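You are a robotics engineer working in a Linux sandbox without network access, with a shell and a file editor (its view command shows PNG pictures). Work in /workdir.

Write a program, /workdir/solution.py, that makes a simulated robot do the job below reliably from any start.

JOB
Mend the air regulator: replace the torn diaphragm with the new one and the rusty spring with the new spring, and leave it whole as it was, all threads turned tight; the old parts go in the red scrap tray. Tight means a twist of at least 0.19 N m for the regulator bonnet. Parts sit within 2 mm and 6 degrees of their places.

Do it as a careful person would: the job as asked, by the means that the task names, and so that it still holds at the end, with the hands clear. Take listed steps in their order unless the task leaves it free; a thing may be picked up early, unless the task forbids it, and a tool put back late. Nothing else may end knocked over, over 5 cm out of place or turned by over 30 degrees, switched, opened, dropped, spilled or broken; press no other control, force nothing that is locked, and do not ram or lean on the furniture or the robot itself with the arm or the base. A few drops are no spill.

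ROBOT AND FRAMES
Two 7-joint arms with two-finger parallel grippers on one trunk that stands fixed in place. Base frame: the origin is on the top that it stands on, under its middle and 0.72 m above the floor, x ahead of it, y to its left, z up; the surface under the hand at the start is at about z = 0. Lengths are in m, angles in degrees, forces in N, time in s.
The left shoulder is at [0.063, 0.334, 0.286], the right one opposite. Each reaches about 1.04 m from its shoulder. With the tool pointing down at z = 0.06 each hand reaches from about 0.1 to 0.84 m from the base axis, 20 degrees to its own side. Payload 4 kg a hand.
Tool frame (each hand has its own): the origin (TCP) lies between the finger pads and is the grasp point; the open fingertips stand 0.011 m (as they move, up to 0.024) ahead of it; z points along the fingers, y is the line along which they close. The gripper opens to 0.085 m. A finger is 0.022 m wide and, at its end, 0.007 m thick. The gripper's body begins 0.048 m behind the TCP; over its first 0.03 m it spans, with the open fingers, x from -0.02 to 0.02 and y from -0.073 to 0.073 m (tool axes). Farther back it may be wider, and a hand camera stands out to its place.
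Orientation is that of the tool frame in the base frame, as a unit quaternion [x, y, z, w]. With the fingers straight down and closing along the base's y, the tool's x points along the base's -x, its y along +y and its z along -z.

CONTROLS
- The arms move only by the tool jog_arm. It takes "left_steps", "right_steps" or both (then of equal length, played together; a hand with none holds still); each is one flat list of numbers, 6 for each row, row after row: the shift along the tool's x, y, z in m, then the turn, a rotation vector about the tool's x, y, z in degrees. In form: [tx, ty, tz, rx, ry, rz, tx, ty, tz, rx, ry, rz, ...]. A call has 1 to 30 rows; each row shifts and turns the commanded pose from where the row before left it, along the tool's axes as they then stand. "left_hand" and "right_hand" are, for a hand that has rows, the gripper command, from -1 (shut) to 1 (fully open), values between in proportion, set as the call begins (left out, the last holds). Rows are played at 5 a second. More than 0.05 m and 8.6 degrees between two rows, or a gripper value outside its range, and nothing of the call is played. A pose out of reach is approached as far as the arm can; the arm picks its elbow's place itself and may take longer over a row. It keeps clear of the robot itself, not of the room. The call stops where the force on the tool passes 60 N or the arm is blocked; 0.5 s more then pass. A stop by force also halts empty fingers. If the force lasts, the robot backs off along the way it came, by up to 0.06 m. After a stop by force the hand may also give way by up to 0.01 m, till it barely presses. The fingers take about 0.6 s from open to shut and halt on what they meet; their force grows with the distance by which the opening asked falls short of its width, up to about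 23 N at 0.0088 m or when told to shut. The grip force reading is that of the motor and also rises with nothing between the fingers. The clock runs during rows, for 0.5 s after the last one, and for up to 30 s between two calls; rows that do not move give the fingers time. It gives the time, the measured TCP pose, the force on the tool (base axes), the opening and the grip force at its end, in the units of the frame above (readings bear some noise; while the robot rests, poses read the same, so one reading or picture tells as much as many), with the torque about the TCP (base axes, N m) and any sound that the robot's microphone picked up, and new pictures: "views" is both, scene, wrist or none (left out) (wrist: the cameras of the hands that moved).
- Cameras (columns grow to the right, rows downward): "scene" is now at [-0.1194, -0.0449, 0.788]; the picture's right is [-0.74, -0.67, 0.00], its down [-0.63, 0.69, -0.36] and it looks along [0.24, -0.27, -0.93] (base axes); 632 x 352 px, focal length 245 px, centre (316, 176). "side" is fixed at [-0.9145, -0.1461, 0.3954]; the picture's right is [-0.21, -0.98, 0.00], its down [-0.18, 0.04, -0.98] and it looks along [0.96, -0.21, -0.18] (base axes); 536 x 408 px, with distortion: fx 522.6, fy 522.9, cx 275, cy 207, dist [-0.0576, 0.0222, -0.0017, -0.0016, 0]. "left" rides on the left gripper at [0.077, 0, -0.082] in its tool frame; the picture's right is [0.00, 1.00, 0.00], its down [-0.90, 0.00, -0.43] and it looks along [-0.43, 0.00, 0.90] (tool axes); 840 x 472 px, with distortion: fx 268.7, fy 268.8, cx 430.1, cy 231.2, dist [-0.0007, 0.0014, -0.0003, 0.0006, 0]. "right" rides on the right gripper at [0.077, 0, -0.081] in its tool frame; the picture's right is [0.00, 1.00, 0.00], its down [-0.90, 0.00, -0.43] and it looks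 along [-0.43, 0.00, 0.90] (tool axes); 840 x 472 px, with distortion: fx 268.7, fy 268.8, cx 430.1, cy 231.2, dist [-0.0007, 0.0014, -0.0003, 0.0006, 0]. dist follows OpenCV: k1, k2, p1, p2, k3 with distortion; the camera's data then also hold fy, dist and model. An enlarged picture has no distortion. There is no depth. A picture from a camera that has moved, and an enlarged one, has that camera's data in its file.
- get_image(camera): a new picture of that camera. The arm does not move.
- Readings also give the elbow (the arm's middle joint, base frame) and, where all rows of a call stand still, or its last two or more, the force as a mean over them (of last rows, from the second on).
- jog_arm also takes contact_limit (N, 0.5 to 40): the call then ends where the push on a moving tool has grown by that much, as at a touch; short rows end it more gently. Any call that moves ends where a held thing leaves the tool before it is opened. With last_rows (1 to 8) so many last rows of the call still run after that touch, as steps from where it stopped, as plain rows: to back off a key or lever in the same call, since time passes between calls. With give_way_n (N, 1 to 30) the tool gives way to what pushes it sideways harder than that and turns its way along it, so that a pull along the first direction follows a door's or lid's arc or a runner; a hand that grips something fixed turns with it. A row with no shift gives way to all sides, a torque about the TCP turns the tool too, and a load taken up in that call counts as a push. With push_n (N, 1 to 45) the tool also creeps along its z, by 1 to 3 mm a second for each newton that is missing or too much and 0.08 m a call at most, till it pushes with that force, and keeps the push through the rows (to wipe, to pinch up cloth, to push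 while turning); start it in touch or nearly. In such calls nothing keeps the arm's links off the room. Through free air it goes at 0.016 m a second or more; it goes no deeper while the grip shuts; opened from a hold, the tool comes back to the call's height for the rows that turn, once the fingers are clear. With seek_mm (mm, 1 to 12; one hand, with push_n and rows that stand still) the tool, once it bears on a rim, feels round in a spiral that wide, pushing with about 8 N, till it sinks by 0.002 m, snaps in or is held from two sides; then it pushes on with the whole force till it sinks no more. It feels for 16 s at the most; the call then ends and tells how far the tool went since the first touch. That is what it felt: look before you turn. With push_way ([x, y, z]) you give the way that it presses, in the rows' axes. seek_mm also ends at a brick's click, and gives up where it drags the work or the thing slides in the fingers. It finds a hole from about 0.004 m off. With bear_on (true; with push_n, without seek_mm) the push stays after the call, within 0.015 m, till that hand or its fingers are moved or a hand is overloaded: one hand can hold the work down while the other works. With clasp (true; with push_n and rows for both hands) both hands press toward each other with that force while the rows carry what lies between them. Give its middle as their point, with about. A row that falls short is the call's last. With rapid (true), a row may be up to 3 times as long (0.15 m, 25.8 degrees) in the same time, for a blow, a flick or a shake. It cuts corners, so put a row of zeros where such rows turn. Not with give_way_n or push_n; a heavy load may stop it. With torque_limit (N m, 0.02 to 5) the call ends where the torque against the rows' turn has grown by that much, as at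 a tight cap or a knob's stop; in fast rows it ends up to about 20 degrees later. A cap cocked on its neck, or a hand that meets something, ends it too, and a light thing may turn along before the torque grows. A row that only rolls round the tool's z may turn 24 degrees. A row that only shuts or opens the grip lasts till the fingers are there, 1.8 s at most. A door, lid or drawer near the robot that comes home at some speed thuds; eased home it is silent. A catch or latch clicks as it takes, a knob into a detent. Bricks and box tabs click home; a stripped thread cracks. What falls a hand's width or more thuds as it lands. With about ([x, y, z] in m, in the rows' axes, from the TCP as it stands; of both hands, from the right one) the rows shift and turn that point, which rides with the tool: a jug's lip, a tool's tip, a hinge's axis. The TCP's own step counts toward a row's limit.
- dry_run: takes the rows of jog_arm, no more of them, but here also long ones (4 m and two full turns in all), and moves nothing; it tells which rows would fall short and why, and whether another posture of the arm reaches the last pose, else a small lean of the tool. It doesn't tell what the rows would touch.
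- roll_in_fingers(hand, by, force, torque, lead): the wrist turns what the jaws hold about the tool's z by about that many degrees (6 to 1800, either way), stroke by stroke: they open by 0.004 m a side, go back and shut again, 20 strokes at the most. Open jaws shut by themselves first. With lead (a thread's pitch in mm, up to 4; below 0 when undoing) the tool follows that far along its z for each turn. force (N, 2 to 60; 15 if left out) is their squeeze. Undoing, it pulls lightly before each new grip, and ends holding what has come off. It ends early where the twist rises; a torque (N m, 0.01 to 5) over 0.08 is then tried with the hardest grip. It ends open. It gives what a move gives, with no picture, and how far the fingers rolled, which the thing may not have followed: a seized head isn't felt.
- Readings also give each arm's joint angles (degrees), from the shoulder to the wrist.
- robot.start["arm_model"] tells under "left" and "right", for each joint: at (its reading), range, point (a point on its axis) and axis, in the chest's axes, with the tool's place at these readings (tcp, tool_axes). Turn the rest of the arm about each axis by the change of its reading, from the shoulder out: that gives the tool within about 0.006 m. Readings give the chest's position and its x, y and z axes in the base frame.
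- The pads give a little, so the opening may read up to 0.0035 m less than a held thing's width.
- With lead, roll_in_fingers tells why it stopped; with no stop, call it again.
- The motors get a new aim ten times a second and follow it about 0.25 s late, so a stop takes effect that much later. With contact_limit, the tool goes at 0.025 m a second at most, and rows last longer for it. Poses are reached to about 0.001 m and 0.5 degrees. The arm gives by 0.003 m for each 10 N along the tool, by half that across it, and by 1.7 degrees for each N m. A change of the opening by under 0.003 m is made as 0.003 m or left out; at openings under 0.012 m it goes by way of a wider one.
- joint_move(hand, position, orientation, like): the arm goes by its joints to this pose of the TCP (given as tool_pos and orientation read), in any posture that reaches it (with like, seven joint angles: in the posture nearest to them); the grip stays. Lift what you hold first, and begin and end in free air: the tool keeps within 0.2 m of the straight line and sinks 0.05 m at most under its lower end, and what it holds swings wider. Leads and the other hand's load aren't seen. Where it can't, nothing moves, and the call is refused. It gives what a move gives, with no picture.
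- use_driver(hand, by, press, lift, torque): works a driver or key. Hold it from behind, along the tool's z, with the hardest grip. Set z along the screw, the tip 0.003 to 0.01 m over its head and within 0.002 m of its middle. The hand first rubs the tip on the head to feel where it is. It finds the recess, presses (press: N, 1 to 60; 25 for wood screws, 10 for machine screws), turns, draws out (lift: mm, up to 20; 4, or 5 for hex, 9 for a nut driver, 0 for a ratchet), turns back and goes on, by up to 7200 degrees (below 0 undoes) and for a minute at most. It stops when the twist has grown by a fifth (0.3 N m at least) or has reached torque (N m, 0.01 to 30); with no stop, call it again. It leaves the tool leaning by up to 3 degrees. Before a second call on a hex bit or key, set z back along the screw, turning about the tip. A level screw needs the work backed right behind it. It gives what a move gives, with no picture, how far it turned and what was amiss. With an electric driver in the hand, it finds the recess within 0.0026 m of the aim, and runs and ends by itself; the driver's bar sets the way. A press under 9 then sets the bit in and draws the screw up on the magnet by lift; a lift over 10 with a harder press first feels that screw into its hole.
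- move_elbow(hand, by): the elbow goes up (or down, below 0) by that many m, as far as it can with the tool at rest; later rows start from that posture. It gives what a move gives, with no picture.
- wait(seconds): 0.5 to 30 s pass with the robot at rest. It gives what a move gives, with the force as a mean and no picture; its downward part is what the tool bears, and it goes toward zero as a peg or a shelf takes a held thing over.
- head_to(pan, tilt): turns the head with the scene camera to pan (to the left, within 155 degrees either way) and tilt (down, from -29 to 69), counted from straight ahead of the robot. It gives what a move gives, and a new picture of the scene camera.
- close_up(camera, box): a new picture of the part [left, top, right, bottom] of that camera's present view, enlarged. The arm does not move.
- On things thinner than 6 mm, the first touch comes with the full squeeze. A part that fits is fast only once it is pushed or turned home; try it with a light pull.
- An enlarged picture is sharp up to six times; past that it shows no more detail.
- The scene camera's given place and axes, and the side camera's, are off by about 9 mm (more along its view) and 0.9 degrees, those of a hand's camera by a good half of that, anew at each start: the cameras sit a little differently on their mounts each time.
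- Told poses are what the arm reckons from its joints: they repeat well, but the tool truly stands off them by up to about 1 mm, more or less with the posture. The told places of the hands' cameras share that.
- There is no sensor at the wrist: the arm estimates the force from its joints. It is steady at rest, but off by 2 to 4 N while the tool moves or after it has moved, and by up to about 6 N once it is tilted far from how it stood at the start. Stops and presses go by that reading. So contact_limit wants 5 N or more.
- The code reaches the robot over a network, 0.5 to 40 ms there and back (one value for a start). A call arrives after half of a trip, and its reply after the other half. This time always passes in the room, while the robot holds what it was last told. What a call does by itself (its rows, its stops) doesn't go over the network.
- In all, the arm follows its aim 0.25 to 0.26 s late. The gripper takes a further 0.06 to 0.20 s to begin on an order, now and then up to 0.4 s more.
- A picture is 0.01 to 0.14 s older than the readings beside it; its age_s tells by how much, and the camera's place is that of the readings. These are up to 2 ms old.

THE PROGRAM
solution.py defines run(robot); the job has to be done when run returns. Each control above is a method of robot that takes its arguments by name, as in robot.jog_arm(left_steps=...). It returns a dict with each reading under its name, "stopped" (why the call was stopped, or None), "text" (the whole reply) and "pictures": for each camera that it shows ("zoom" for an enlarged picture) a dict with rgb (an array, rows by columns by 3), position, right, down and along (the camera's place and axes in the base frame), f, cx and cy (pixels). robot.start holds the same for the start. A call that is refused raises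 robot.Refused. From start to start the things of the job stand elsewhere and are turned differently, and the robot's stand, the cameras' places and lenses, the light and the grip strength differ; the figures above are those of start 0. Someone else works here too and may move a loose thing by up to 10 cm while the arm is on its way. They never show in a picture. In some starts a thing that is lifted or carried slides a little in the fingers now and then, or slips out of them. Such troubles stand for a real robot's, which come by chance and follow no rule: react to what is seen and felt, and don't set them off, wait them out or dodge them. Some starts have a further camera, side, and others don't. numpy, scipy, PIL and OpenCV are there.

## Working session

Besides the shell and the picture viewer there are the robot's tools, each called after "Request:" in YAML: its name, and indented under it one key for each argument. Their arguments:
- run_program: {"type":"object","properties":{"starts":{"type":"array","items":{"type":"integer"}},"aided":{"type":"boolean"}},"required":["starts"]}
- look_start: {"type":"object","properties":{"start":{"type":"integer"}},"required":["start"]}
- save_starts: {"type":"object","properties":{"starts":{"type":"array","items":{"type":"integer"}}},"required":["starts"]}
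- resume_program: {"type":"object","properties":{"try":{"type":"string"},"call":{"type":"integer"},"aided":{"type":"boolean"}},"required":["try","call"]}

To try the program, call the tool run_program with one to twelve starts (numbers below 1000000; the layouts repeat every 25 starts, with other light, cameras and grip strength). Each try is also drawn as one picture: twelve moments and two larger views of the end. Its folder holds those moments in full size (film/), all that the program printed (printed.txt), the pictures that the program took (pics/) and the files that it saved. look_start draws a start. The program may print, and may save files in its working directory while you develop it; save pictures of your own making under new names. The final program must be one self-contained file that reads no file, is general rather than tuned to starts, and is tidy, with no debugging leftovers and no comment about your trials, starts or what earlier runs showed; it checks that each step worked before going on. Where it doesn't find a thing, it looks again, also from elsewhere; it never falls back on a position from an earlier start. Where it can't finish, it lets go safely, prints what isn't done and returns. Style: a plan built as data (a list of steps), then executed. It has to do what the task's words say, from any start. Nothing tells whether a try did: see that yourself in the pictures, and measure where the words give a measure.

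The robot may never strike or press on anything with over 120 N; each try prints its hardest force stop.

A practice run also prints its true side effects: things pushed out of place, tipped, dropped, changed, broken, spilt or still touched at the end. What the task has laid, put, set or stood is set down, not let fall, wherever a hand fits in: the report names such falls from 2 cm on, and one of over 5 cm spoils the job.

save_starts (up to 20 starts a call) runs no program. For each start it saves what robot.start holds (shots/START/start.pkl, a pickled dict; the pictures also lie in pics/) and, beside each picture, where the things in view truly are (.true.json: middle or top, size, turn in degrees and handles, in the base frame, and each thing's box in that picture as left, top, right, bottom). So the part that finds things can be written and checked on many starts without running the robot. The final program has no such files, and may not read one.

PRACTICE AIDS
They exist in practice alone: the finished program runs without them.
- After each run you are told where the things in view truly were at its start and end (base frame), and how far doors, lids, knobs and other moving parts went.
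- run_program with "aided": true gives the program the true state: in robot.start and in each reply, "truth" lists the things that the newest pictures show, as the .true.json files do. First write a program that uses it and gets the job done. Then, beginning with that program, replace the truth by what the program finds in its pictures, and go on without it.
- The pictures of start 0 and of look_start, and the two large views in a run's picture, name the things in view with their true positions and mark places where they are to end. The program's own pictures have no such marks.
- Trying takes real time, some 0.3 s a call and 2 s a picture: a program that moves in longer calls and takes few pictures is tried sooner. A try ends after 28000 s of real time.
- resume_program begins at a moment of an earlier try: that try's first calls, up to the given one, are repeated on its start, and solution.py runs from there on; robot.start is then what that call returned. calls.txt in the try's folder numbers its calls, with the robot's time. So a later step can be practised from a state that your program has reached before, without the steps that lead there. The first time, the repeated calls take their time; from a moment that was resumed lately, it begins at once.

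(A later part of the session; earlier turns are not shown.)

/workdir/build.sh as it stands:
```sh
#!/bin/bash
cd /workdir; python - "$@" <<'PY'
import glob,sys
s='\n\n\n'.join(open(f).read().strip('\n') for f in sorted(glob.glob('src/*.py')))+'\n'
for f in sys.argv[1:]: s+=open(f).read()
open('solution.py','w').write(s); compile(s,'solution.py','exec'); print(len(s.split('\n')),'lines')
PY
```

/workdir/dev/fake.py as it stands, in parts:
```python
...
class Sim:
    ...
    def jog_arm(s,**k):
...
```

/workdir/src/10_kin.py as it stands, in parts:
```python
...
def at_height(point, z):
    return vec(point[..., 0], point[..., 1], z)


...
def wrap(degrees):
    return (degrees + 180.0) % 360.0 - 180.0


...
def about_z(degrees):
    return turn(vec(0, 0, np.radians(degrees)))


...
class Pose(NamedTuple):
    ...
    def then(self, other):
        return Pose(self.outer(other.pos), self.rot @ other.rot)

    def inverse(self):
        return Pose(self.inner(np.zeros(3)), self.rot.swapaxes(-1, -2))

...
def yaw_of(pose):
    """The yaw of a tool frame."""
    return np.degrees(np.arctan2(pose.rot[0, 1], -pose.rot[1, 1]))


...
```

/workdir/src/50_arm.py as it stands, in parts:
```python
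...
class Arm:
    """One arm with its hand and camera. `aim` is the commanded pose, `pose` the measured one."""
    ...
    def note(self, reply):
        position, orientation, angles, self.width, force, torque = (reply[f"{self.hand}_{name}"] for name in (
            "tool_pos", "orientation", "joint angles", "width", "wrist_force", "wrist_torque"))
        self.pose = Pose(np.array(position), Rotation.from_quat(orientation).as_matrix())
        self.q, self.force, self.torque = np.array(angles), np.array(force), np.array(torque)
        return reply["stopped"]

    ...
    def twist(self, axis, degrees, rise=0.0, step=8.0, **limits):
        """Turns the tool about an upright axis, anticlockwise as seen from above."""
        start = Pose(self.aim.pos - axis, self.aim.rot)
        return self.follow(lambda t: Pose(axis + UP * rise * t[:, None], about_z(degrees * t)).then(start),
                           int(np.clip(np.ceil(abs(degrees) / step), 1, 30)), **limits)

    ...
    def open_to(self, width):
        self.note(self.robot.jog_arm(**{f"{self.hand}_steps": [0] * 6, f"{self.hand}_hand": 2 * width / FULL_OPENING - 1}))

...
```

```bash
cd /workdir && for s in 0 17 9 37 39 45; do echo "=== $s"; awk '/Done: put the spring button/{f=1} f' runs/023_start$s/printed.txt | grep -E "torque_limit|END regulator b|left 0" | sed 's/jog_a //' | cut -c1-260 | sed -E "s/\{'torque_limit': 0.3\}//" ; done
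```

```text
=== 0
  left 0.0053
  #274 457.9 l n12  p=[ 0.0974 -0.2086  0.1211] yaw=0.2 tilt=20.3 F=[2.3, 0.9, 1.2] T=[-0.08, 0.17, 0.24] w=0.0344 g=22.8
  #278 465.7 l n12  p=[ 0.0976 -0.2087  0.1203] yaw=0.1 tilt=20.0 F=[4.0, 1.4, -0.9] T=[-0.14, 0.26, 0.15] w=0.0336 g=22.4
  #282 474.4 l n12  p=[ 0.0976 -0.2085  0.1196] yaw=0.2 tilt=20.0 F=[2.8, 1.7, -1.0] T=[-0.31, 0.12, 0.08] w=0.0344 g=22.7
  #286 482.5 l n12  p=[ 0.097  -0.2087  0.1199] yaw=0.0 tilt=20.1 F=[-0.5, 1.1, 0.6] T=[-0.09, -0.13, 0.22] w=0.0349 g=22.4
  #290 490.3 l n12  p=[ 0.097  -0.2089  0.1191] yaw=0.3 tilt=20.1 F=[2.5, 2.5, -0.4] T=[-0.25, 0.4, 0.27] w=0.0349 g=22.8
  #294 498.3 l n12  p=[ 0.0968 -0.2088  0.1186] yaw=0.0 tilt=20.0 F=[0.3, 0.8, -0.6] T=[-0.06, 0.05, 0.14] w=0.0344 g=22.9
  #298 506.8 l n12  p=[ 0.0976 -0.2084  0.1183] yaw=0.0 tilt=20.1 F=[1.9, 0.4, -0.8] T=[-0.11, 0.02, 0.07] w=0.034 g=22.3
  #302 515.1 l n12  p=[ 0.0974 -0.2085  0.1185] yaw=0.0 tilt=20.2 F=[1.8, -1.0, 2.2] T=[0.01, 0.03, 0.29] w=0.0349 g=22.2
  #306 522.0 l n12  p=[ 0.0961 -0.2068  0.1179] yaw=67.2 tilt=20.4 F=[1.0, 1.0, -1.6] T=[-0.35, -0.17, 0.3] w=0.0349 g=22.4 STOP stopped in row 5 (left hand): the torque grew by the amount asked; the commanded pose is now the mea
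END regulator bonnet [0.095, -0.209, 0.095] z[0.058, 0.132] yaw-84.0 tilt0 @534
=== 17
  left 0.0050
  #255 457.7 l n13  p=[ 0.0252 -0.1377  0.1172] yaw=-128.9 tilt=0.3 F=[-1.6, -0.9, -0.5] T=[0.21, 0.01, -0.1] w=0.0349 g=31.4 STOP stopped in row 8 (left hand): the torque grew by the amount asked; the commanded pose is now the mea
END regulator bonnet [0.025, -0.138, 0.098] z[0.061, 0.135] yaw83.0 tilt0 @467
=== 9
  left 0.0056
  #293 495.2 l n13  p=[ 0.0824 -0.1849  0.1204] yaw=-0.1 tilt=20.4 F=[-3.4, 1.6, 1.0] T=[0.05, -0.18, -0.09] w=0.0346 g=44.2
  #297 503.7 l n12  p=[ 0.0824 -0.185   0.1199] yaw=0.0 tilt=20.3 F=[-3.0, 1.7, 1.1] T=[-0.12, -0.1, -0.06] w=0.0349 g=43.5
  #301 512.2 l n12  p=[ 0.0821 -0.1849  0.1195] yaw=-0.1 tilt=20.5 F=[-6.5, 0.0, -0.7] T=[-0.16, -0.47, 0.01] w=0.0349 g=44.3
  #305 520.6 l n12  p=[ 0.0825 -0.1849  0.1188] yaw=0.2 tilt=20.4 F=[-4.2, 3.0, 0.0] T=[-0.19, -0.41, 0.12] w=0.0346 g=44.4
  #309 528.8 l n12  p=[ 0.0818 -0.1851  0.1188] yaw=-0.0 tilt=20.5 F=[-4.9, 2.5, 1.8] T=[-0.21, -0.05, 0.13] w=0.0338 g=44.8
  #313 537.0 l n12  p=[ 0.0828 -0.1849  0.1177] yaw=-0.2 tilt=20.5 F=[-3.0, 0.7, -0.9] T=[0.1, -0.32, 0.02] w=0.0346 g=44.6
  #317 545.6 l n12  p=[ 0.0824 -0.1849  0.1179] yaw=0.0 tilt=20.4 F=[-3.3, 3.5, 0.2] T=[-0.4, -0.13, 0.19] w=0.0349 g=44.7
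  #321 554.1 l n12  p=[ 0.0824 -0.185   0.1166] yaw=-0.2 tilt=20.4 F=[-2.5, 1.8, 0.1] T=[-0.05, -0.17, 0.06] w=0.0349 g=44.3
  #325 563.0 l n12  p=[ 0.0822 -0.1851  0.1167] yaw=-0.2 tilt=20.4 F=[-5.3, 2.4, -0.9] T=[-0.23, -0.09, 0.08] w=0.0346 g=44.8
  #329 571.4 l n12  p=[ 0.0823 -0.185   0.1161] yaw=-0.1 tilt=20.4 F=[-4.3, 2.0, -0.2] T=[-0.11, -0.45, 0.11] w=0.0338 g=43.7
  #333 579.4 l n12  p=[ 0.0822 -0.1848  0.116 ] yaw=0.3 tilt=20.2 F=[-2.7, 2.4, 2.3] T=[-0.17, -0.33, 0.11] w=0.0349 g=44.8
  #337 586.5 l n13  p=[ 0.0811 -0.1816  0.116 ] yaw=72.7 tilt=20.1 F=[-1.4, 3.5, -1.3] T=[0.0, -0.18, 0.02] w=0.0349 g=44.9 STOP stopped in row 5 (left hand): the torque grew by the amount asked; the commanded pose is now the mea
END regulator bonnet [0.08, -0.185, 0.094] z[0.057, 0.131] yaw-69.0 tilt0 @597
=== 37
  left 0.0053
  #264 463.4 l n12  p=[ 0.0299 -0.134   0.1174] yaw=-105.8 tilt=0.6 F=[3.6, 0.8, 0.5] T=[-0.16, 0.13, 0.08] w=0.0348 g=31.6
  #268 471.9 l n12  p=[ 0.0302 -0.1335  0.1168] yaw=-106.1 tilt=0.7 F=[-0.3, 2.1, -2.2] T=[0.01, -0.33, 0.09] w=0.034 g=30.9
  #272 480.7 l n12  p=[ 0.0301 -0.1338  0.1167] yaw=-105.8 tilt=0.7 F=[1.4, 2.3, -0.4] T=[0.02, -0.05, 0.0] w=0.0344 g=31.6
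  #276 489.1 l n12  p=[ 0.0302 -0.1338  0.1167] yaw=-106.0 tilt=0.5 F=[2.6, -0.3, 0.6] T=[0.03, 0.0, -0.05] w=0.0348 g=31.8
  #280 497.7 l n12  p=[ 0.0302 -0.1334  0.1157] yaw=-106.0 tilt=0.6 F=[1.8, 2.8, 1.6] T=[-0.16, -0.03, 0.13] w=0.0348 g=31.6
  #284 506.4 l n12  p=[ 0.0302 -0.1337  0.1157] yaw=-106.0 tilt=0.6 F=[5.0, 1.6, -1.5] T=[-0.2, 0.21, 0.1] w=0.0348 g=31.5
  #288 514.8 l n12  p=[ 0.0302 -0.1335  0.1151] yaw=-106.1 tilt=0.7 F=[3.7, 2.2, 0.9] T=[-0.12, 0.22, 0.13] w=0.034 g=31.5
  #292 523.4 l n12  p=[ 0.0304 -0.1337  0.1144] yaw=-106.0 tilt=0.5 F=[4.1, -0.8, -1.2] T=[0.15, 0.09, 0.03] w=0.0344 g=31.3
  #296 531.8 l n12  p=[ 0.0301 -0.1335  0.1145] yaw=-106.3 tilt=0.6 F=[4.1, 2.8, 1.8] T=[-0.05, 0.21, 0.02] w=0.0348 g=31.9
  #300 540.1 l n12  p=[ 0.0302 -0.1338  0.114 ] yaw=-106.3 tilt=0.6 F=[4.1, 1.9, -0.2] T=[-0.26, 0.17, 0.11] w=0.0348 g=31.6
  #304 548.8 l n12  p=[ 0.0303 -0.1334  0.1139] yaw=-105.7 tilt=0.7 F=[1.2, 3.4, -0.1] T=[-0.22, -0.1, 0.17] w=0.0344 g=32.1
  #308 555.2 l n12  p=[ 0.0286 -0.1339  0.1132] yaw=-33.1 tilt=0.6 F=[2.0, -0.3, -0.6] T=[0.04, 0.09, 0.07] w=0.034 g=32.0 STOP stopped in row 4 (left hand): the torque grew by the amount asked; the commanded pose is now the mea
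END regulator bonnet [0.03, -0.135, 0.094] z[0.057, 0.131] yaw163.0 tilt0 @574
=== 39
  left 0.0052
  #276 433.7 l n13  p=[ 0.0966 -0.2084  0.1235] yaw=0.2 tilt=19.8 F=[1.0, 3.5, 0.6] T=[-0.28, 0.02, 0.15] w=0.0343 g=37.3
  #280 442.9 l n13  p=[ 0.0964 -0.2084  0.1236] yaw=0.3 tilt=20.2 F=[1.4, 0.8, 2.7] T=[-0.02, 0.02, 0.11] w=0.0348 g=36.5
  #284 453.2 l n13  p=[ 0.0967 -0.2086  0.1229] yaw=0.2 tilt=20.1 F=[1.8, 2.5, 1.2] T=[-0.27, 0.05, 0.28] w=0.0348 g=36.8 STOP stopped in row 13 (left hand): the torque grew by the amount asked; the commanded pose is now the me
END regulator bonnet [0.095, -0.209, 0.097] z[0.06, 0.134] yaw86.0 tilt0 @462
=== 45
  left 0.0054
  #267 515.6 l n12  p=[ 0.0797 -0.0864  0.1201] yaw=-126.2 tilt=10.1 F=[0.7, 0.9, 1.4] T=[-0.14, -0.16, -0.04] w=0.0348 g=40.8
  #271 524.5 l n13  p=[ 0.0797 -0.086   0.1192] yaw=-126.3 tilt=10.3 F=[0.6, 0.4, -0.2] T=[-0.03, 0.01, 0.01] w=0.0348 g=42.1
  #275 533.3 l n13  p=[ 0.0796 -0.0859  0.1192] yaw=-126.3 tilt=10.4 F=[2.3, 2.7, 0.4] T=[0.01, 0.03, 0.12] w=0.0348 g=41.5
  #279 541.9 l n13  p=[ 0.0795 -0.0863  0.119 ] yaw=-125.9 tilt=10.1 F=[0.0, -0.3, 0.7] T=[0.14, -0.17, 0.07] w=0.034 g=41.6
  #283 551.4 l n13  p=[ 0.0799 -0.086   0.1185] yaw=-125.9 tilt=10.3 F=[0.3, 0.4, -0.4] T=[0.07, -0.04, -0.02] w=0.0344 g=42.1
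  #287 560.7 l n13  p=[ 0.0795 -0.0862  0.1177] yaw=-125.9 tilt=10.3 F=[0.4, -0.9, -0.1] T=[0.03, -0.11, 0.03] w=0.0348 g=41.0
  #291 570.0 l n13  p=[ 0.0798 -0.0861  0.1172] yaw=-126.2 tilt=10.3 F=[1.3, 3.8, 0.4] T=[-0.13, -0.17, 0.0] w=0.0348 g=42.2
  #295 578.7 l n12  p=[ 0.0795 -0.0863  0.1176] yaw=-126.2 tilt=10.2 F=[1.6, 1.9, -0.9] T=[0.21, 0.02, 0.0] w=0.0348 g=42.1
  #299 587.4 l n12  p=[ 0.0794 -0.0864  0.1173] yaw=-126.2 tilt=10.2 F=[0.9, -1.1, 0.4] T=[0.31, -0.06, 0.06] w=0.034 g=41.5
  #303 596.3 l n12  p=[ 0.0795 -0.0863  0.117 ] yaw=-126.2 tilt=10.3 F=[1.5, 0.6, -0.1] T=[-0.02, 0.13, 0.0] w=0.0344 g=42.0
  #307 604.8 l n12  p=[ 0.0797 -0.086   0.1166] yaw=-126.2 tilt=10.2 F=[0.3, 2.5, -0.1] T=[-0.13, -0.07, 0.04] w=0.0348 g=41.2
  #311 611.6 l n12  p=[ 0.0802 -0.0859  0.1161] yaw=-42.2 tilt=10.2 F=[0.5, 0.9, 0.7] T=[-0.21, 0.0, -0.09] w=0.0348 g=42.0 STOP stopped in row 3 (left hand): the torque grew by the amount asked; the commanded pose is now the mea
END regulator bonnet [0.08, -0.085, 0.094] z[0.057, 0.131] yaw167.0 tilt0 @624
```

```bash
cd /workdir && ls runs/023_start31; awk '/Done: choose where/{f=1} f' runs/023_start31/printed.txt | tail -42 | cut -c1-300; echo; awk '/Done: choose where/{f=1} f' runs/023_start9/printed.txt | grep -n -B8 -A16 "held thing left" | cut -c1-300
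```

```text
calls.txt
film
film.png
measures.pkl
pics
printed.txt
solution.py
  M21 regulator bonnet sup=0.07 NO pos=[ 0.0946 -0.3769 -0.    ] tilt=0.0 moved=[ 0.3 -4.1 -0. ] err=[ -85.4 -561.9 -322.5] truth=[0.18, 0.185, 0.36] z[0.317, 0.402] yaw-19.0 tilt9 @195 cpu=0.4
  M22 regulator bonnet sup=0.12 NO pos=[ 0.013  -0.0609  0.    ] tilt=0.0 moved=[-6.2  2.3  0. ] err=[-167.  -245.9 -322.5] truth=[0.18, 0.185, 0.36] z[0.317, 0.402] yaw-19.0 tilt9 @195 cpu=0.3
  M23 regulator bonnet sup=0.09 NO pos=[ 0.0096 -0.3741 -0.    ] tilt=0.0 moved=[ 0.6  8.8 -0. ] err=[-170.4 -559.1 -322.5] truth=[0.18, 0.185, 0.36] z[0.317, 0.402] yaw-19.0 tilt9 @195 cpu=0.4
Trouble while trying to lay the bonnet aside: the regulator bonnet is not to be seen.
END new diaphragm [0.164, -0.334, 0.009] z[0.0, 0.018] yaw120.0 tilt0 @195
END new spring [0.133, -0.155, 0.017] z[0.0, 0.034] yaw180.0 tilt0 @195
END regulator bonnet [0.18, 0.185, 0.36] z[0.317, 0.402] yaw-19.0 tilt9 @195
END scrap [0.302, -0.457, 0.004] zNone yaw-67.0 tiltNone @195
END regulator leaflet [0.342, -0.123, 0.133] z[0.0, 0.265] yaw-52.0 tilt0 @195
END red scrap tray [0.302, -0.457, 0.015] z[0.0, 0.03] yaw-67.0 tilt0 @195
END spring button [0.214, -0.209, 0.008] z[0.0, 0.016] yaw-149.0 tilt180 @195
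END torn diaphragm [0.096, -0.209, 0.075] z[0.062, 0.087] yaw-44.0 tilt7 @195
END rusty spring [0.095, -0.207, 0.087] z[0.068, 0.105] yaw-45.0 tilt7 @195
                                                                                                                                                                                                                                                                                                            
Traceback (most recent call last):
  File "solution.py", line 1385, in run
    try: _run(Proxy(robot))
         ~~~~^^^^^^^^^^^^^^
  File "solution.py", line 1322, in run
    step(mechanic, *arguments)
    ~~~~^^^^^^^^^^^^^^^^^^^^^^
  File "solution.py", line 1208, in lay_aside
    self.put_down(part, *self.free_spots(part))
    ~~~~~~~~~~~~~^^^^^^^^^^^^^^^^^^^^^^^^^^^^^^
  File "solution.py", line 1198, in put_down
    _, arm, spot, *_ = self.bring(part, lambda arm, grasp: self.room.station(arm, part.shape, spots, grasp, {part}, costs=costs))
                       ~~~~~~~~~~^^^^^^^^^^^^^^^^^^^^^^^^^^^^^^^^^^^^^^^^^^^^^^^^^^^^^^^^^^^^^^^^^^^^^^^^^^^^^^^^^^^^^^^^^^^^^^^^
  File "solution.py", line 1168, in bring
    arm = self.fetch(part, onward)
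  File "solution.py", line 1152, in fetch
    arm = self.take(part, self.choose(part, onward))
                          ~~~~~~~~~~~^^^^^^^^^^^^^^
  File "solution.py", line 1382, in _choose
    s = _ch(self, part, *a, **k); print(f"  CHOOSE {part.name} {s.arm.hand} mark={s.mark:.2f} tilt={np.degrees(np.arctan2(-s.grasp.rot[2,0],-s.grasp.rot[2,2])):.0f}"); return s
  File "solution.py", line 1113, in choose
    place, best, best_mark = self.places[part], None, 0
                             ~~~~~~~~~~~^^^^^^
KeyError: Part(name='regulator bonnet', shape=Shape(profile=((0.0287, 0.0), (0.0287, 0.014), (0.0173, 0.0275), (0.0173, 0.058), (0.016, 0.06), (0.007, 0.06), (0.007, 0.065), (0.004, 0.065), (0.004, 0.073), (0.003, 0.074)), width=0.0343, tip=0.033, pinch=0.05, seat=0.057, entry=0.012, hover=0.068))

242-  CHOOSE regulator bonnet left mark=0.79 tilt=20
243-  #258 438.0 jog_a l n1 {'left_hand': 0.042} p=[ 0.0828 -0.1828  0.1771] yaw=59.7 tilt=10.0 F=[-2.1, 0.4, -3.6] T=[0.11, -0.19, -0.03] w=0.0443 g=0.0
244-  #259 438.9 joint r n1 {} p=[ 0.105  -0.6092  0.1736] yaw=161.6 tilt=-10.6 F=[-0.3, -0.2, 0.5] T=[0.24, -0.05, 0.09] w=0.0238 g=0.0 q=[-69.4, 12.0, 2.8, 122.3, 10.1, 52.4, -132.9]
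245-  #260 440.3 joint l n1 {} p=[ 0.2208 -0.3029  0.1266] yaw=80.0 tilt=19.7 F=[-2.1, 2.2, -0.5] T=[-0.26, -0.27, 0.18] w=0.0443 g=0.0 q=[71.8, 44.3, 1.1, 78.1, -15.8, 41.2, -140.7]
246-  M39 regulator bonnet sup=0.47 ok pos=[ 0.2202 -0.3056  0.0003] tilt=0.0 moved=[-0.1 -0.3  0.1] err=[0.2 0.4 0.3] truth=[0.22, -0.306, 0.037] z[0.0, 0.074] yaw-50.0 tilt0 @441 cpu=0.4
247-  #263 442.7 jog_a l n2 {} p=[ 0.2207 -0.3025  0.1127] yaw=79.9 tilt=19.8 F=[-2.4, -0.3, 1.3] T=[0.16, -0.28, 0.33] w=0.0443 g=0.1
248-  #264 445.5 jog_a l n11 {'contact_limit': 10} p=[ 0.2204 -0.3028  0.0588] yaw=79.9 tilt=19.8 F=[-3.7, -0.5, 0.1] T=[0.22, -0.36, 0.26] w=0.0443 g=0.2
249-  #265 447.1 jog_a l n1 {'left_hand': -1.0} p=[ 0.2204 -0.3028  0.0587] yaw=79.9 tilt=19.8 F=[-3.9, -0.5, 0.8] T=[0.2, -0.36, 0.31] w=0.0346 g=44.0
250:  #266 449.6 jog_a l n14 {} p=[ 0.2206 -0.3022  0.0983] yaw=80.1 tilt=19.8 F=[-4.3, -1.0, -1.9] T=[0.18, -0.43, 0.28] w=0.0 g=34.7 STOP stopped in row 9 (left hand): the held thing left the tool; the commanded pose is now the measured o
251-  #267 451.3 joint r n1 {} p=[ 0.105  -0.6092  0.1736] yaw=161.6 tilt=-10.6 F=[-0.3, -0.1, 0.5] T=[0.24, -0.06, 0.08] w=0.0238 g=0.1 q=[-69.4, 12.0, 2.8, 122.3, 10.1, 52.4, -132.9]
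252-  #268 456.8 joint l n1 {} p=[ 0.2198 -0.1871  0.252 ] yaw=-39.7 tilt=-16.3 F=[-2.8, 0.1, -2.6] T=[-0.04, -0.56, 0.1] w=0.0 g=35.0 q=[76.7, 25.2, -2.5, 86.8, 13.5, 55.8, -45.5]
253-  M40 regulator bonnet sup=0.47 ok pos=[ 0.223  -0.3107  0.    ] tilt=0.0 moved=[-1.6 -0.7  0. ] err=[ 0.  -0.7  0. ] truth=[0.223, -0.31, 0.037] z[0.0, 0.074] yaw-53.0 tilt0 @457 cpu=0.4
254-Trouble while trying to screw the bonnet on tight: the regulator bonnet slipped from the fingers.
255-  CHOOSE regulator bonnet left mark=0.82 tilt=20
256-  #271 458.8 jog_a l n1 {'left_hand': 0.042} p=[ 0.2198 -0.1871  0.2519] yaw=-39.7 tilt=-16.3 F=[-2.8, 0.2, -2.7] T=[-0.06, -0.56, 0.08] w=0.0439 g=0.0
257-  #272 459.6 joint r n1 {} p=[ 0.105  -0.6092  0.1736] yaw=161.6 tilt=-10.6 F=[-0.4, -0.1, 0.6] T=[0.24, -0.08, 0.08] w=0.0238 g=0.0 q=[-69.4, 12.0, 2.8, 122.3, 10.1, 52.4, -132.9]
258-  #273 462.2 joint l n1 {} p=[ 0.226  -0.3096  0.1262] yaw=20.0 tilt=19.8 F=[-2.1, 1.8, -0.8] T=[-0.13, -0.11, 0.15] w=0.0439 g=0.1 q=[65.6, 58.3, -1.8, 48.3, -18.9, 75.4, -81.5]
259-  M41 regulator bonnet sup=0.52 ok pos=[ 0.223  -0.3103  0.0001] tilt=0.0 moved=[-0.   0.4  0.1] err=[-0.  -0.3  0.1] truth=[0.223, -0.31, 0.037] z[0.0, 0.074] yaw-53.0 tilt0 @463 cpu=0.4
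260-  #276 464.6 jog_a l n2 {} p=[ 0.2261 -0.3097  0.1131] yaw=19.9 tilt=19.8 F=[-2.3, -0.5, 1.3] T=[0.16, -0.43, 0.09] w=0.0439 g=0.2
261-  #277 467.3 jog_a l n11 {'contact_limit': 10} p=[ 0.2257 -0.3093  0.0582] yaw=20.0 tilt=19.8 F=[-0.7, -1.6, 0.6] T=[0.4, -0.06, 0.11] w=0.0439 g=0.1
262-  #278 469.2 jog_a l n1 {'left_hand': -1.0} p=[ 0.2259 -0.3093  0.0585] yaw=20.0 tilt=19.8 F=[-1.2, -2.1, 0.5] T=[0.4, -0.11, 0.14] w=0.0338 g=44.9
263-  #279 472.5 jog_a l n14 {} p=[ 0.226  -0.3093  0.1269] yaw=20.0 tilt=19.8 F=[-2.5, 0.9, -5.1] T=[-0.13, -0.03, -0.06] w=0.0338 g=44.9
264-  #280 473.4 joint r n1 {} p=[ 0.105  -0.6092  0.1736] yaw=161.6 tilt=-10.6 F=[-0.4, -0.2, 0.5] T=[0.25, -0.08, 0.08] w=0.0238 g=0.1 q=[-69.4, 12.0, 2.8, 122.3, 10.1, 52.4, -132.9]
265-  #281 475.8 joint l n1 {} p=[ 0.1514 -0.115   0.2539] yaw=3.9 tilt=18.8 F=[-2.8, -0.8, -3.6] T=[0.2, -0.31, -0.2] w=0.0338 g=45.2 q=[65.4, 30.9, -3.8, 78.2, -14.0, 83.5, -70.9]
266-  #282 477.4 joint l n1 {} p=[ 0.0827 -0.1852  0.1831] yaw=0.0 tilt=19.7 F=[-1.8, 1.4, -1.2] T=[-0.09, 0.02, 0.11] w=0.0338 g=45.1 q=[76.0, 36.8, 0.0, 81.3, -20.7, 68.0, -67.1]
```

```bash
cd /workdir && awk '/Done: choose where/{f=1} f' runs/023_start31/printed.txt | grep -B14 -A16 "held thing left" | cut -c1-300; echo; tail -30 runs/023_start27/printed.txt | cut -c1-300
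```

```text
  #69 122.7 jog_a l n1 {'left_hand': 0.042} p=[ 0.0954 -0.2062  0.1203] yaw=96.0 tilt=20.1 F=[0.5, 1.1, -0.2] T=[-0.33, 0.03, 0.24] w=0.0447 g=0.1
  #70 125.6 jog_a l n12 {} p=[ 0.0986 -0.209   0.1203] yaw=0.1 tilt=20.1 F=[0.1, 0.4, -1.7] T=[-0.07, 0.15, 0.21] w=0.0447 g=0.1
  #71 127.0 jog_a l n1 {'left_hand': -1.0} p=[ 0.0986 -0.2089  0.12  ] yaw=0.1 tilt=20.1 F=[0.1, 1.3, -1.0] T=[-0.23, 0.0, 0.27] w=0.034 g=27.3
  #72 130.1 jog_a l n13 {} p=[ 0.0954 -0.2057  0.1206] yaw=95.9 tilt=20.3 F=[0.2, -0.1, 0.9] T=[-0.18, 0.02, 0.24] w=0.034 g=27.2
  #73 131.2 jog_a l n1 {'left_hand': 0.042} p=[ 0.0954 -0.2057  0.1205] yaw=95.9 tilt=20.3 F=[0.2, 0.1, 0.2] T=[-0.19, 0.0, 0.21] w=0.0445 g=0.0
  #74 134.3 jog_a l n13 {} p=[ 0.0983 -0.2085  0.1203] yaw=-0.0 tilt=19.9 F=[-1.4, 1.9, -0.8] T=[-0.38, -0.17, 0.33] w=0.0445 g=0.1
  #75 135.7 jog_a l n1 {'left_hand': -1.0} p=[ 0.0982 -0.2088  0.1208] yaw=-0.0 tilt=19.9 F=[-1.3, 1.8, -1.3] T=[-0.32, -0.14, 0.27] w=0.0345 g=26.7
  #76 138.6 jog_a l n12 {} p=[ 0.0952 -0.2056  0.1212] yaw=96.0 tilt=20.3 F=[-0.1, 0.1, 0.6] T=[-0.23, -0.01, 0.24] w=0.0345 g=26.7
  #77 139.5 jog_a l n1 {'left_hand': 0.042} p=[ 0.0952 -0.2056  0.1211] yaw=96.0 tilt=20.3 F=[0.1, 0.5, 0.7] T=[-0.22, -0.04, 0.23] w=0.0447 g=0.1
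  #78 143.4 jog_a l n13 {} p=[ 0.0975 -0.2094  0.1221] yaw=-0.1 tilt=20.0 F=[-0.8, 0.6, -1.1] T=[-0.18, 0.07, 0.23] w=0.0447 g=0.0
  #79 145.6 jog_a l n1 {'left_hand': -1.0} p=[ 0.098  -0.209   0.1215] yaw=-0.1 tilt=20.0 F=[-0.8, 0.8, -0.6] T=[-0.32, 0.04, 0.27] w=0.0348 g=26.9
  #80 148.5 jog_a l n12 {} p=[ 0.0955 -0.206   0.1218] yaw=96.0 tilt=20.3 F=[0.6, -0.3, -0.5] T=[-0.34, -0.04, 0.19] w=0.0348 g=27.2
  #81 150.2 jog_a l n6 {'contact_limit': 7} p=[ 0.0952 -0.2057  0.1338] yaw=95.8 tilt=20.3 F=[0.9, -0.3, -2.4] T=[-0.18, 0.14, 0.05] w=0.0348 g=26.4
  #82 153.3 jog_a l n13 {} p=[ 0.0986 -0.2082  0.1341] yaw=-0.1 tilt=20.1 F=[-1.8, 0.5, -1.9] T=[-0.15, -0.23, 0.17] w=0.0348 g=26.5
  #83 154.6 jog_a l n12 {} p=[ 0.0989 -0.2089  0.155 ] yaw=0.1 tilt=19.9 F=[-1.0, 0.8, -2.1] T=[-0.25, 0.04, 0.09] w=0.0075 g=23.7 STOP stopped in row 5 (left hand): the held thing left the tool; the commanded pose is now the measured o
Done: unscrew the bonnet.
  #84 157.4 joint l n1 {} p=[ 0.1002 -0.0864  0.2522] yaw=-39.7 tilt=-16.3 F=[1.1, 1.1, -2.3] T=[-0.51, -0.01, 0.08] w=0.0075 g=27.0 q=[91.4, 11.7, -3.2, 106.5, 17.4, 53.5, -64.2]
  M6 regulator bonnet sup=0.05 NO pos=[ 0.0583 -0.2663 -0.    ] tilt=0.0 moved=[-2.5  8.3 -0. ] err=[ -61.7 -157.3 -166. ] truth=[0.12, -0.109, 0.203] z[0.15, 0.256] yaw-16.0 tilt34 @157 cpu=0.4
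  M7 regulator bonnet sup=0.10 NO pos=[ 0.1984 -0.1962 -0.    ] tilt=0.0 moved=[-8.5  5.4 -0. ] err=[  78.4  -87.2 -166. ] truth=[0.12, -0.109, 0.203] z[0.15, 0.256] yaw-16.0 tilt34 @157 cpu=0.4
  M8 regulator bonnet sup=0.12 NO pos=[-0.1661  0.0536 -0.0001] tilt=0.0 moved=[ 6.4 -4.6 -0.1] err=[-286.1  162.6 -166.1] truth=[0.12, -0.109, 0.203] z[0.15, 0.256] yaw-16.0 tilt34 @157 cpu=0.4
  #89 160.5 joint l n1 {} p=[ 0.0846 -0.1459  0.2522] yaw=-39.7 tilt=-16.3 F=[-0.9, 0.9, -2.0] T=[-0.47, -0.03, 0.26] w=0.0075 g=27.0 q=[94.8, 19.2, -0.9, 96.0, 16.5, 56.7, -64.2]
  M9 regulator bonnet sup=0.06 NO pos=[ 0.1517 -0.1691  0.    ] tilt=0.0 moved=[4.3 3.4 0. ] err=[  47.7   -1.1 -166. ] truth=[0.104, -0.168, 0.203] z[0.15, 0.256] yaw-16.0 tilt34 @160 cpu=0.4
  M10 regulator bonnet sup=0.06 NO pos=[ 0.0658 -0.2706 -0.    ] tilt=0.0 moved=[-4.1  7.7 -0. ] err=[ -38.2 -102.6 -166. ] truth=[0.104, -0.168, 0.203] z[0.15, 0.256] yaw-16.0 tilt34 @160 cpu=0.5
  M11 regulator bonnet sup=0.10 NO pos=[ 0.0673 -0.1158  0.    ] tilt=0.0 moved=[-8.4  4.   0. ] err=[ -36.7   52.2 -166. ] truth=[0.104, -0.168, 0.203] z[0.15, 0.256] yaw-16.0 tilt34 @160 cpu=0.5
  M12 regulator bonnet sup=0.09 NO pos=[ 0.1931 -0.2045 -0.    ] tilt=0.0 moved=[-12.6   2.6  -0. ] err=[  89.1  -36.5 -166. ] truth=[0.104, -0.168, 0.203] z[0.15, 0.256] yaw-16.0 tilt34 @160 cpu=0.5
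  M13 regulator bonnet sup=0.09 NO pos=[-0.0546  0.1376 -0.    ] tilt=0.0 moved=[ 5.9 -0.5 -0. ] err=[-158.6  305.6 -166. ] truth=[0.104, -0.168, 0.203] z[0.15, 0.256] yaw-16.0 tilt34 @160 cpu=0.4
  #96 164.7 joint l n1 {} p=[ 0.1739 -0.1702  0.2192] yaw=-26.6 tilt=-12.1 F=[-0.2, -0.8, 0.0] T=[-0.21, 0.12, 0.19] w=0.0075 g=26.8 q=[82.7, 27.0, -0.5, 89.1, 12.1, 57.5, -62.5]
  M14 regulator bonnet sup=0.16 NO pos=[ 0.0274 -0.0564 -0.0001] tilt=0.0 moved=[12.4  4.4 -0.1] err=[-167.6  129.6 -132.1] truth=[0.195, -0.186, 0.169] z[0.117, 0.221] yaw-3.0 tilt30 @165 cpu=0.5
  M15 regulator bonnet sup=0.07 NO pos=[-0.0772 -0.2864  0.    ] tilt=0.0 moved=[-1.5  1.8  0. ] err=[-272.2 -100.4 -132. ] truth=[0.195, -0.186, 0.169] z[0.117, 0.221] yaw-3.0 tilt30 @165 cpu=0.4
  M16 regulator bonnet sup=0.06 NO pos=[ 0.0652  0.227  -0.0001] tilt=0.0 moved=[ 4.6 -2.  -0.1] err=[-129.8  413.  -132.1] truth=[0.195, -0.186, 0.169] z[0.117, 0.221] yaw-3.0 tilt30 @165 cpu=0.4
  #101 170.4 joint l n1 {} p=[0.1795 0.1903 0.4169] yaw=-39.8 tilt=10.7 F=[-0.5, -0.4, -2.0] T=[0.14, -0.02, 0.03] w=0.0075 g=27.2 q=[46.6, -10.0, -0.3, 96.2, -1.2, 104.4, -7.3]

  #111 212.8 jog_a l n1 {} p=[0.1541 0.0862 0.0371] yaw=-100.2 tilt=19.7 F=[1.6, -0.2, 1.4] T=[0.02, 0.17, 0.45] w=0.0216 g=24.0
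  #112 214.8 jog_a l n8 {'contact_limit': 5} p=[0.1542 0.0857 0.0337] yaw=-100.2 tilt=19.7 F=[0.4, -0.4, 1.5] T=[0.1, 0.06, 0.41] w=0.0216 g=23.9 STOP stopped in row 7 (left hand): the force on the tool changed by as much as was asked; the commanded p
  #113 216.1 jog_a l n1 {'left_hand': -0.245} p=[0.1542 0.0858 0.0337] yaw=-100.2 tilt=19.7 F=[0.3, -0.1, 0.9] T=[0.08, 0.03, 0.43] w=0.0327 g=0.1
  #114 217.8 jog_a l n6 {} p=[0.154  0.0856 0.0838] yaw=-100.2 tilt=19.6 F=[-0.9, -1.1, 1.5] T=[0.12, -0.19, -0.01] w=0.0327 g=0.1
  M9 spring button sup=0.47 ok pos=[0.155  0.0905 0.0001] tilt=0.0 moved=[-0.1 -1.   0.1] err=[0.  0.5 0.1] truth=[0.155, 0.09, 0.008] z[0.0, 0.016] yaw-175.0 tilt0 @218 cpu=0.4
Done: lay the spring button aside.
  CHOOSE rusty spring left mark=0.73 tilt=20
  #116 219.2 jog_a l n1 {'left_hand': -0.256} p=[0.154  0.0858 0.0834] yaw=-100.2 tilt=19.7 F=[-1.1, -0.9, 1.4] T=[0.09, -0.22, -0.03] w=0.0327 g=0.2
  #117 222.2 joint l n1 {} p=[0.0939 0.1633 0.2971] yaw=-31.5 tilt=18.5 F=[0.9, 0.3, 0.2] T=[0.12, -0.07, 0.24] w=0.0327 g=0.0 q=[64.7, -6.3, 3.1, 117.5, -9.0, 85.0, -28.1]
  #118 225.2 joint l n1 {} p=[ 0.0985 -0.2079  0.1569] yaw=10.0 tilt=20.1 F=[1.4, -0.4, -0.1] T=[0.02, 0.18, 0.16] w=0.0327 g=0.1 q=[74.0, 39.9, -0.8, 81.0, -22.0, 63.0, -73.8]
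  M10 rusty spring sup=0.48 ok pos=[ 0.0945 -0.209   0.0673] tilt=0.0 moved=[-0.6 -0.5  0.3] err=[-1.5  0.   0.3] truth=[0.096, -0.209, 0.084] z[0.067, 0.101] yaw-45.0 tilt0 @226 cpu=1.7
  #121 228.7 jog_a l n1 {} p=[ 0.0977 -0.2079  0.1478] yaw=9.9 tilt=20.1 F=[0.1, 0.8, 0.0] T=[-0.08, 0.03, 0.21] w=0.0327 g=0.1
  #122 231.0 jog_a l n9 {'contact_limit': 10} p=[ 0.0979 -0.2079  0.1073] yaw=10.0 tilt=20.1 F=[2.0, 0.5, 2.2] T=[0.08, 0.19, 0.23] w=0.0327 g=0.0
  #123 231.9 jog_a l n1 {'left_hand': -1.0} p=[ 0.0979 -0.2089  0.1078] yaw=10.0 tilt=20.1 F=[2.3, 0.2, 2.7] T=[0.16, 0.2, 0.15] w=0.0213 g=24.6
  #124 234.4 jog_a l n10 {} p=[ 0.0978 -0.2087  0.1575] yaw=10.0 tilt=20.1 F=[0.9, -0.3, -0.8] T=[-0.01, 0.34, 0.17] w=0.0213 g=24.5
  #125 236.3 joint l n1 {} p=[ 0.2415 -0.2072  0.2158] yaw=6.7 tilt=9.7 F=[-0.3, -0.5, 0.0] T=[0.19, -0.03, -0.05] w=0.0213 g=24.7 q=[62.3, 28.6, 0.1, 91.0, -23.3, 46.3, -53.0]
Trouble while trying to scrap the rusty spring: it found no way there; nothing moved.
Trouble while trying to scrap the rusty spring: it found no way there; nothing moved.
Trouble while trying to scrap the rusty spring: it found no way there; nothing moved.
Not done: scrap the rusty spring; scrap the torn diaphragm; fit the new diaphragm; fit the new spring; put the spring button back; screw the bonnet on tight; take the hands away.
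END new diaphragm [0.223, -0.311, 0.009] z[0.0, 0.018] yaw133.0 tilt0 @236
END new spring [0.129, -0.13, 0.017] z[0.0, 0.034] yaw3.0 tilt0 @236
END regulator bonnet [-0.105, -0.148, 0.037] z[0.0, 0.074] yaw18.0 tilt0 @236
END scrap [0.343, -0.444, 0.004] zNone yaw-54.0 tiltNone @236
END regulator leaflet [0.425, -0.129, 0.133] z[0.0, 0.265] yaw-26.0 tilt0 @236
END red scrap tray [0.343, -0.444, 0.015] z[0.0, 0.03] yaw-54.0 tilt0 @236
END spring button [0.155, 0.09, 0.008] z[0.0, 0.016] yaw-175.0 tilt0 @226
END torn diaphragm [0.096, -0.209, 0.072] z[0.063, 0.081] yaw-45.0 tilt0 @236
END rusty spring [0.244, -0.215, 0.193] z[0.173, 0.214] yaw-46.0 tilt24 @236
                                                                                                                                                                                                                                                                                                            
```

```bash
cd /workdir && sed -n 330,345p runs/023_start9/calls.txt | cut -c1-200; cat > dev/x_tight.py <<'EOF'


def run(robot):
    np.set_printoptions(precision=4, suppress=True, linewidth=220)
    st = dict(robot.start)
    pose = Pose(np.array(st["left_tool_pos"]), Rotation.from_quat(st["left_orientation"]).as_matrix())
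    arm = Arm.__new__(Arm); arm.robot = robot; arm.hand = "left"; arm.note(st); arm.aim = arm.pose
    def truth():
        r = robot.get_image(camera="left")
        return [(t["centre"] if "centre" in t else t["top"], t["yaw"]) for t in r["truth"] if t["name"] == "regulator bonnet"]
    axis = np.array([0.08, -0.185, 0.057])
    print(yaw_of(arm.pose), arm.torque, truth())
    for i in range(30):
        rows = []
        start = Pose(arm.aim.pos - axis, arm.aim.rot)
        goal = Pose(axis, about_z(-3.0)).then(start)
        way = arm.aim.inverse().then(goal); arm.aim = goal
        r = robot.jog_arm(left_steps=np.r_[way.pos, Rotation.from_matrix(way.rot).as_rotvec(degrees=True)].tolist() + [0] * 12)
        arm.note(r)
        extra = [l for l in r['text'].split('\n') if not l.startswith(('left_', 'right_', 'chest', 'head', 'time_s', 'truth')) and 'joints allow' not in l and l.strip()]
        print(f"aim {yaw_of(arm.aim):.1f} at {yaw_of(arm.pose):.1f} T={arm.torque} F={arm.force}", truth(), r["stopped"], [e[:80] for e in extra])
    print(" " * 2100)
EOF
./build.sh dev/x_tight.py
```

```text
330 572.4 s jog_arm
331 575.3 s jog_arm
332 576.5 s jog_arm
333 579.4 s jog_arm
334 580.4 s jog_arm
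335 583.4 s jog_arm
336 585.0 s jog_arm
337 586.5 s jog_arm
338 587.6 s jog_arm
339 590.2 s jog_arm
340 590.9 s jog_arm
341 592.9 s jog_arm
342 593.7 s joint_move
343 596.4 s joint_move
344 597.2 s joint_move
1353 lines
```

Request:
resume_program:
  try: "023_start9"
  call: 336
  aided: true

```text
start 9: the program ran to its end; ended at 621 s after 61 calls; force stops 0; side effects: rg bonnet is still touched; picture: runs/024_start9/film.png
truly, at the start (base frame, m): new diaphragm middle [0.225, -0.124, 0.009], turned 138.0 degrees; new spring middle [0.047, -0.088, 0.017], turned -168.0 degrees; regulator bonnet middle [0.08, -0.185, 0.094], turned 90.0 degrees; scrap top [0.113, 0.14, 0.004], turned 104.0 degrees
truly, at the end (base frame, m): new diaphragm middle [0.08, -0.185, 0.072], turned 139.0 degrees; new spring middle [0.081, -0.186, 0.084], turned -78.0 degrees; regulator bonnet middle [0.08, -0.185, 0.094], turned -73.0 degrees; torn diaphragm middle [0.09, 0.156, 0.013], turned -29.0 degrees; rusty spring middle [0.139, 0.125, 0.021], turned -48.0 degrees; scrap top [0.113, 0.14, 0.004], turned 104.0 degrees; regulator leaflet middle [-0.251, -0.162, 0.133], turned 79.0 degrees; red scrap tray middle [0.113, 0.14, 0.015], turned 104.0 degrees
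ne []
aim 15.1 at 16.3 T=[-0.23 -0.08  0.91] F=[ 0.3  1.5 -0.9] [([0.08, -0.185, 0.094], -73.0)] None []
aim 12.1 at 13.1 T=[ 0.1  -0.21  0.73] F=[-1.4 -1.8  0. ] [([0.08, -0.185, 0.094], -73.0)] None []
aim 9.1 at 10.1 T=[ 0.01 -0.27  0.71] F=[-0.2 -0.1  0.7] [([0.08, -0.185, 0.094], -73.0)] None []
aim 6.1 at 6.7 T=[-0.1  -0.33  0.42] F=[-0.9  1.  -0.7] [([0.08, -0.185, 0.094], -73.0)] None []
```

```bash
cd /workdir && cat runs/024_start9/printed.txt | cut -c1-160
```

```text
96.14713288560885 [-0.04 -0.29  0.32] [([0.08, -0.185, 0.094], -52.0)]
aim 93.1 at 93.4 T=[ 0.07 -1.17  0.51] F=[-7.1  0.5  0. ] [([0.08, -0.185, 0.094], -55.0)] None []
aim 90.1 at 90.5 T=[-0.11 -0.3   0.56] F=[-3.8  1.9 -0.1] [([0.08, -0.185, 0.094], -58.0)] None []
aim 87.1 at 87.4 T=[-0.13 -0.13  0.39] F=[-2.8  0.5 -1. ] [([0.08, -0.185, 0.094], -61.0)] None []
aim 84.1 at 84.5 T=[-0.14 -0.4   0.46] F=[-4.6  1.6  1.1] [([0.08, -0.185, 0.094], -64.0)] None []
aim 81.1 at 81.6 T=[-0.06 -0.39  0.51] F=[-4.2  0.9  0.2] [([0.08, -0.185, 0.094], -67.0)] None []
aim 78.1 at 78.8 T=[-0.11 -0.81  0.65] F=[-6.4  0.3 -1.1] [([0.08, -0.185, 0.094], -69.0)] None []
aim 75.1 at 75.7 T=[ 0.17 -0.39  0.6 ] F=[-4.5 -0.9  0.1] [([0.08, -0.185, 0.094], -73.0)] None []
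aim 72.1 at 73.2 T=[-0.05 -0.43  0.99] F=[-6.3  0.8 -0.3] [([0.08, -0.185, 0.094], -73.0)] None []
aim 69.1 at 70.0 T=[ 0.19 -0.5   0.87] F=[-1.7  1.3  0.3] [([0.08, -0.185, 0.094], -73.0)] None []
aim 66.1 at 66.7 T=[ 0.   -0.76  0.84] F=[-3.   3.   1.2] [([0.08, -0.185, 0.094], -73.0)] None []
aim 63.1 at 63.8 T=[ 0.08 -0.38  0.65] F=[0.2 3.3 0.7] [([0.08, -0.185, 0.094], -73.0)] None []
aim 60.1 at 61.3 T=[ 0.01 -0.56  0.97] F=[-1.7  2.5  0.4] [([0.08, -0.185, 0.094], -73.0)] None []
aim 57.1 at 59.0 T=[-0.18 -0.18  1.37] F=[-1.4  2.1 -2.5] [([0.08, -0.185, 0.094], -73.0)] None []
aim 54.1 at 55.5 T=[-0.01 -0.22  1.18] F=[-2.8 -0.7  0.5] [([0.08, -0.185, 0.094], -73.0)] None []
aim 51.1 at 52.9 T=[-0.04 -0.44  1.23] F=[-3.7 -1.4  1.3] [([0.08, -0.185, 0.094], -73.0)] None []
aim 48.1 at 49.3 T=[ 0.02 -0.34  0.98] F=[-3.1  0.1 -0.7] [([0.08, -0.185, 0.094], -73.0)] None []
aim 45.1 at 46.5 T=[-0.01 -0.28  0.95] F=[-0.6  0.2 -0.2] [([0.08, -0.185, 0.094], -73.0)] None []
aim 42.1 at 43.0 T=[-0.02 -0.33  0.9 ] F=[-2.6 -1.7  1.2] [([0.08, -0.185, 0.094], -73.0)] None []
aim 39.1 at 40.1 T=[ 0.23 -0.53  0.75] F=[-2.6 -1.7 -0.1] [([0.08, -0.185, 0.094], -73.0)] None []
aim 36.1 at 36.7 T=[ 0.27 -0.2   0.62] F=[ 0.4 -1.6 -0.4] [([0.08, -0.185, 0.094], -73.0)] None []
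aim 33.1 at 34.1 T=[-0.12 -0.31  0.56] F=[ 1.2  2.8 -0.3] [([0.08, -0.185, 0.094], -73.0)] None []
aim 30.1 at 31.4 T=[-0.09 -0.11  0.79] F=[0.7 1.  0.2] [([0.08, -0.185, 0.094], -73.0)] None []
aim 27.1 at 28.6 T=[-0.15 -0.17  1.17] F=[-1.   2.  -2.2] [([0.08, -0.185, 0.094], -73.0)] None []
aim 24.1 at 25.3 T=[-0.28 -0.18  1.09] F=[-2.   2.9 -0.8] [([0.08, -0.185, 0.094], -73.0)] None []
aim 21.1 at 22.6 T=[-0.28  0.19  1.26] F=[-0.7 -0.1 -1.4] [([0.08, -0.185, 0.094], -73.0)] None []
aim 18.1 at 19.5 T=[-0.16  0.18  0.94] F=[ 0.1 -1.  -2.5] [([0.08, -0.185, 0.094], -73.0)] None []
aim 15.1 at 16.3 T=[-0.23 -0.08  0.91] F=[ 0.3  1.5 -0.9] [([0.08, -0.185, 0.094], -73.0)] None []
aim 12.1 at 13.1 T=[ 0.1  -0.21  0.73] F=[-1.4 -1.8  0. ] [([0.08, -0.185, 0.094], -73.0)] None []
aim 9.1 at 10.1 T=[ 0.01 -0.27  0.71] F=[-0.2 -0.1  0.7] [([0.08, -0.185, 0.094], -73.0)] None []
aim 6.1 at 6.7 T=[-0.1  -0.33  0.42] F=[-0.9  1.  -0.7] [([0.08, -0.185, 0.094], -73.0)] None []
                                                                                                                                                                
```

```bash
cd /workdir && cat > dev/x_tight.py <<'EOF'


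def run(robot):
    np.set_printoptions(precision=4, suppress=True, linewidth=220)
    st = dict(robot.start)
    arm = Arm.__new__(Arm); arm.robot = robot; arm.hand = "left"; arm.note(st); arm.aim = arm.pose
    def truth():
        r = robot.get_image(camera="left")
        return [(t["centre"] if "centre" in t else t["top"], t["yaw"]) for t in r["truth"] if t["name"] == "regulator bonnet"][0]
    axis = at_height(np.array(truth()[0]), 0.057)
    print(yaw_of(arm.pose), arm.torque, truth())
    y0 = yaw_of(arm.aim)
    for i in range(N):
        stopped = arm.twist(axis, -96, -0.0004, torque_limit=0.3)
        t1 = truth(); a = yaw_of(arm.pose); T = arm.torque
        arm.open_to(0.0443); t2 = truth()
        arm.twist(axis, wrap(y0 - yaw_of(arm.aim))); t3 = truth()
        arm.open_to(0); t4 = truth()
        print(f"stop {stopped} turned {wrap(y0 - a):.1f} T={T}", t1, t2[1], t3[1], t4[1], arm.pose.pos)
    print(" " * 2100)
N = 7
EOF
./build.sh dev/x_tight.py
```

```text
1352 lines
```

Request:
resume_program:
  try: "023_start9"
  call: 336
  aided: true

```text
start 9: the program ran to its end; ended at 617 s after 58 calls; force stops 0; side effects: rg bonnet is still touched; picture: runs/025_start9/film.png
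truly, at the start (base frame, m): new diaphragm middle [0.225, -0.124, 0.009], turned 138.0 degrees; new spring middle [0.047, -0.088, 0.017], turned -168.0 degrees; regulator bonnet middle [0.08, -0.185, 0.094], turned 90.0 degrees; scrap top [0.113, 0.14, 0.004], turned 104.0 degrees
truly, at the end (base frame, m): regulator bonnet middle [0.08, -0.185, 0.094], turned -72.0 degrees; torn diaphragm middle [0.09, 0.156, 0.013], turned -29.0 degrees; rusty spring middle [0.139, 0.125, 0.021], turned -48.0 degrees; scrap top [0.113, 0.14, 0.004], turned 104.0 degrees; regulator leaflet middle [-0.251, -0.162, 0.133], turned 79.0 degrees; red scrap tray middle [0.113, 0.14, 0.015], turned 104.0 degrees
 -69.0 -69.0 -69.0 [ 0.0795 -0.1821  0.1162]
stop True turned 5.2 T=[ 0.   -0.28 -0.03] ([0.08, -0.185, 0.094], -72.0) -72.0 -72.0 -72.0 [ 0.0797 -0.1825  0.1162]
stop True turned 1.9 T=[-0.06 -0.23 -0.12] ([0.08, -0.185, 0.094], -69.0) -69.0 -69.0 -69.0 [ 0.0797 -0.1826  0.1165]
stop True turned 4.7 T=[ 0.1  -0.21  0.05] ([0.08, -0.185, 0.094], -72.0) -72.0 -72.0 -72.0 [ 0.0799 -0.1826  0.1166]
```

```bash
cd /workdir && cat runs/025_start9/printed.txt | cut -c1-160; sed -i 's/^N = 7/N = 11/' dev/x_tight.py; ./build.sh dev/x_tight.py
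```

```text
96.14713288560885 [-0.04 -0.29  0.32] ([0.08, -0.185, 0.094], -52.0)
stop True turned 22.9 T=[-0.02 -0.37 -0.03] ([0.08, -0.185, 0.094], -71.0) -71.0 -71.0 -71.0 [ 0.0797 -0.1825  0.1157]
stop True turned 2.0 T=[-0.04 -0.5  -0.11] ([0.08, -0.185, 0.094], -70.0) -69.0 -69.0 -69.0 [ 0.0797 -0.1829  0.116 ]
stop True turned 2.3 T=[ 0.06 -0.35 -0.13] ([0.08, -0.185, 0.094], -70.0) -69.0 -69.0 -69.0 [ 0.0795 -0.1826  0.1161]
stop True turned 1.0 T=[ 0.17 -0.31 -0.05] ([0.08, -0.185, 0.094], -69.0) -69.0 -69.0 -69.0 [ 0.0795 -0.1821  0.1162]
stop True turned 5.2 T=[ 0.   -0.28 -0.03] ([0.08, -0.185, 0.094], -72.0) -72.0 -72.0 -72.0 [ 0.0797 -0.1825  0.1162]
stop True turned 1.9 T=[-0.06 -0.23 -0.12] ([0.08, -0.185, 0.094], -69.0) -69.0 -69.0 -69.0 [ 0.0797 -0.1826  0.1165]
stop True turned 4.7 T=[ 0.1  -0.21  0.05] ([0.08, -0.185, 0.094], -72.0) -72.0 -72.0 -72.0 [ 0.0799 -0.1826  0.1166]
                                                                                                                                                                
1352 lines
```

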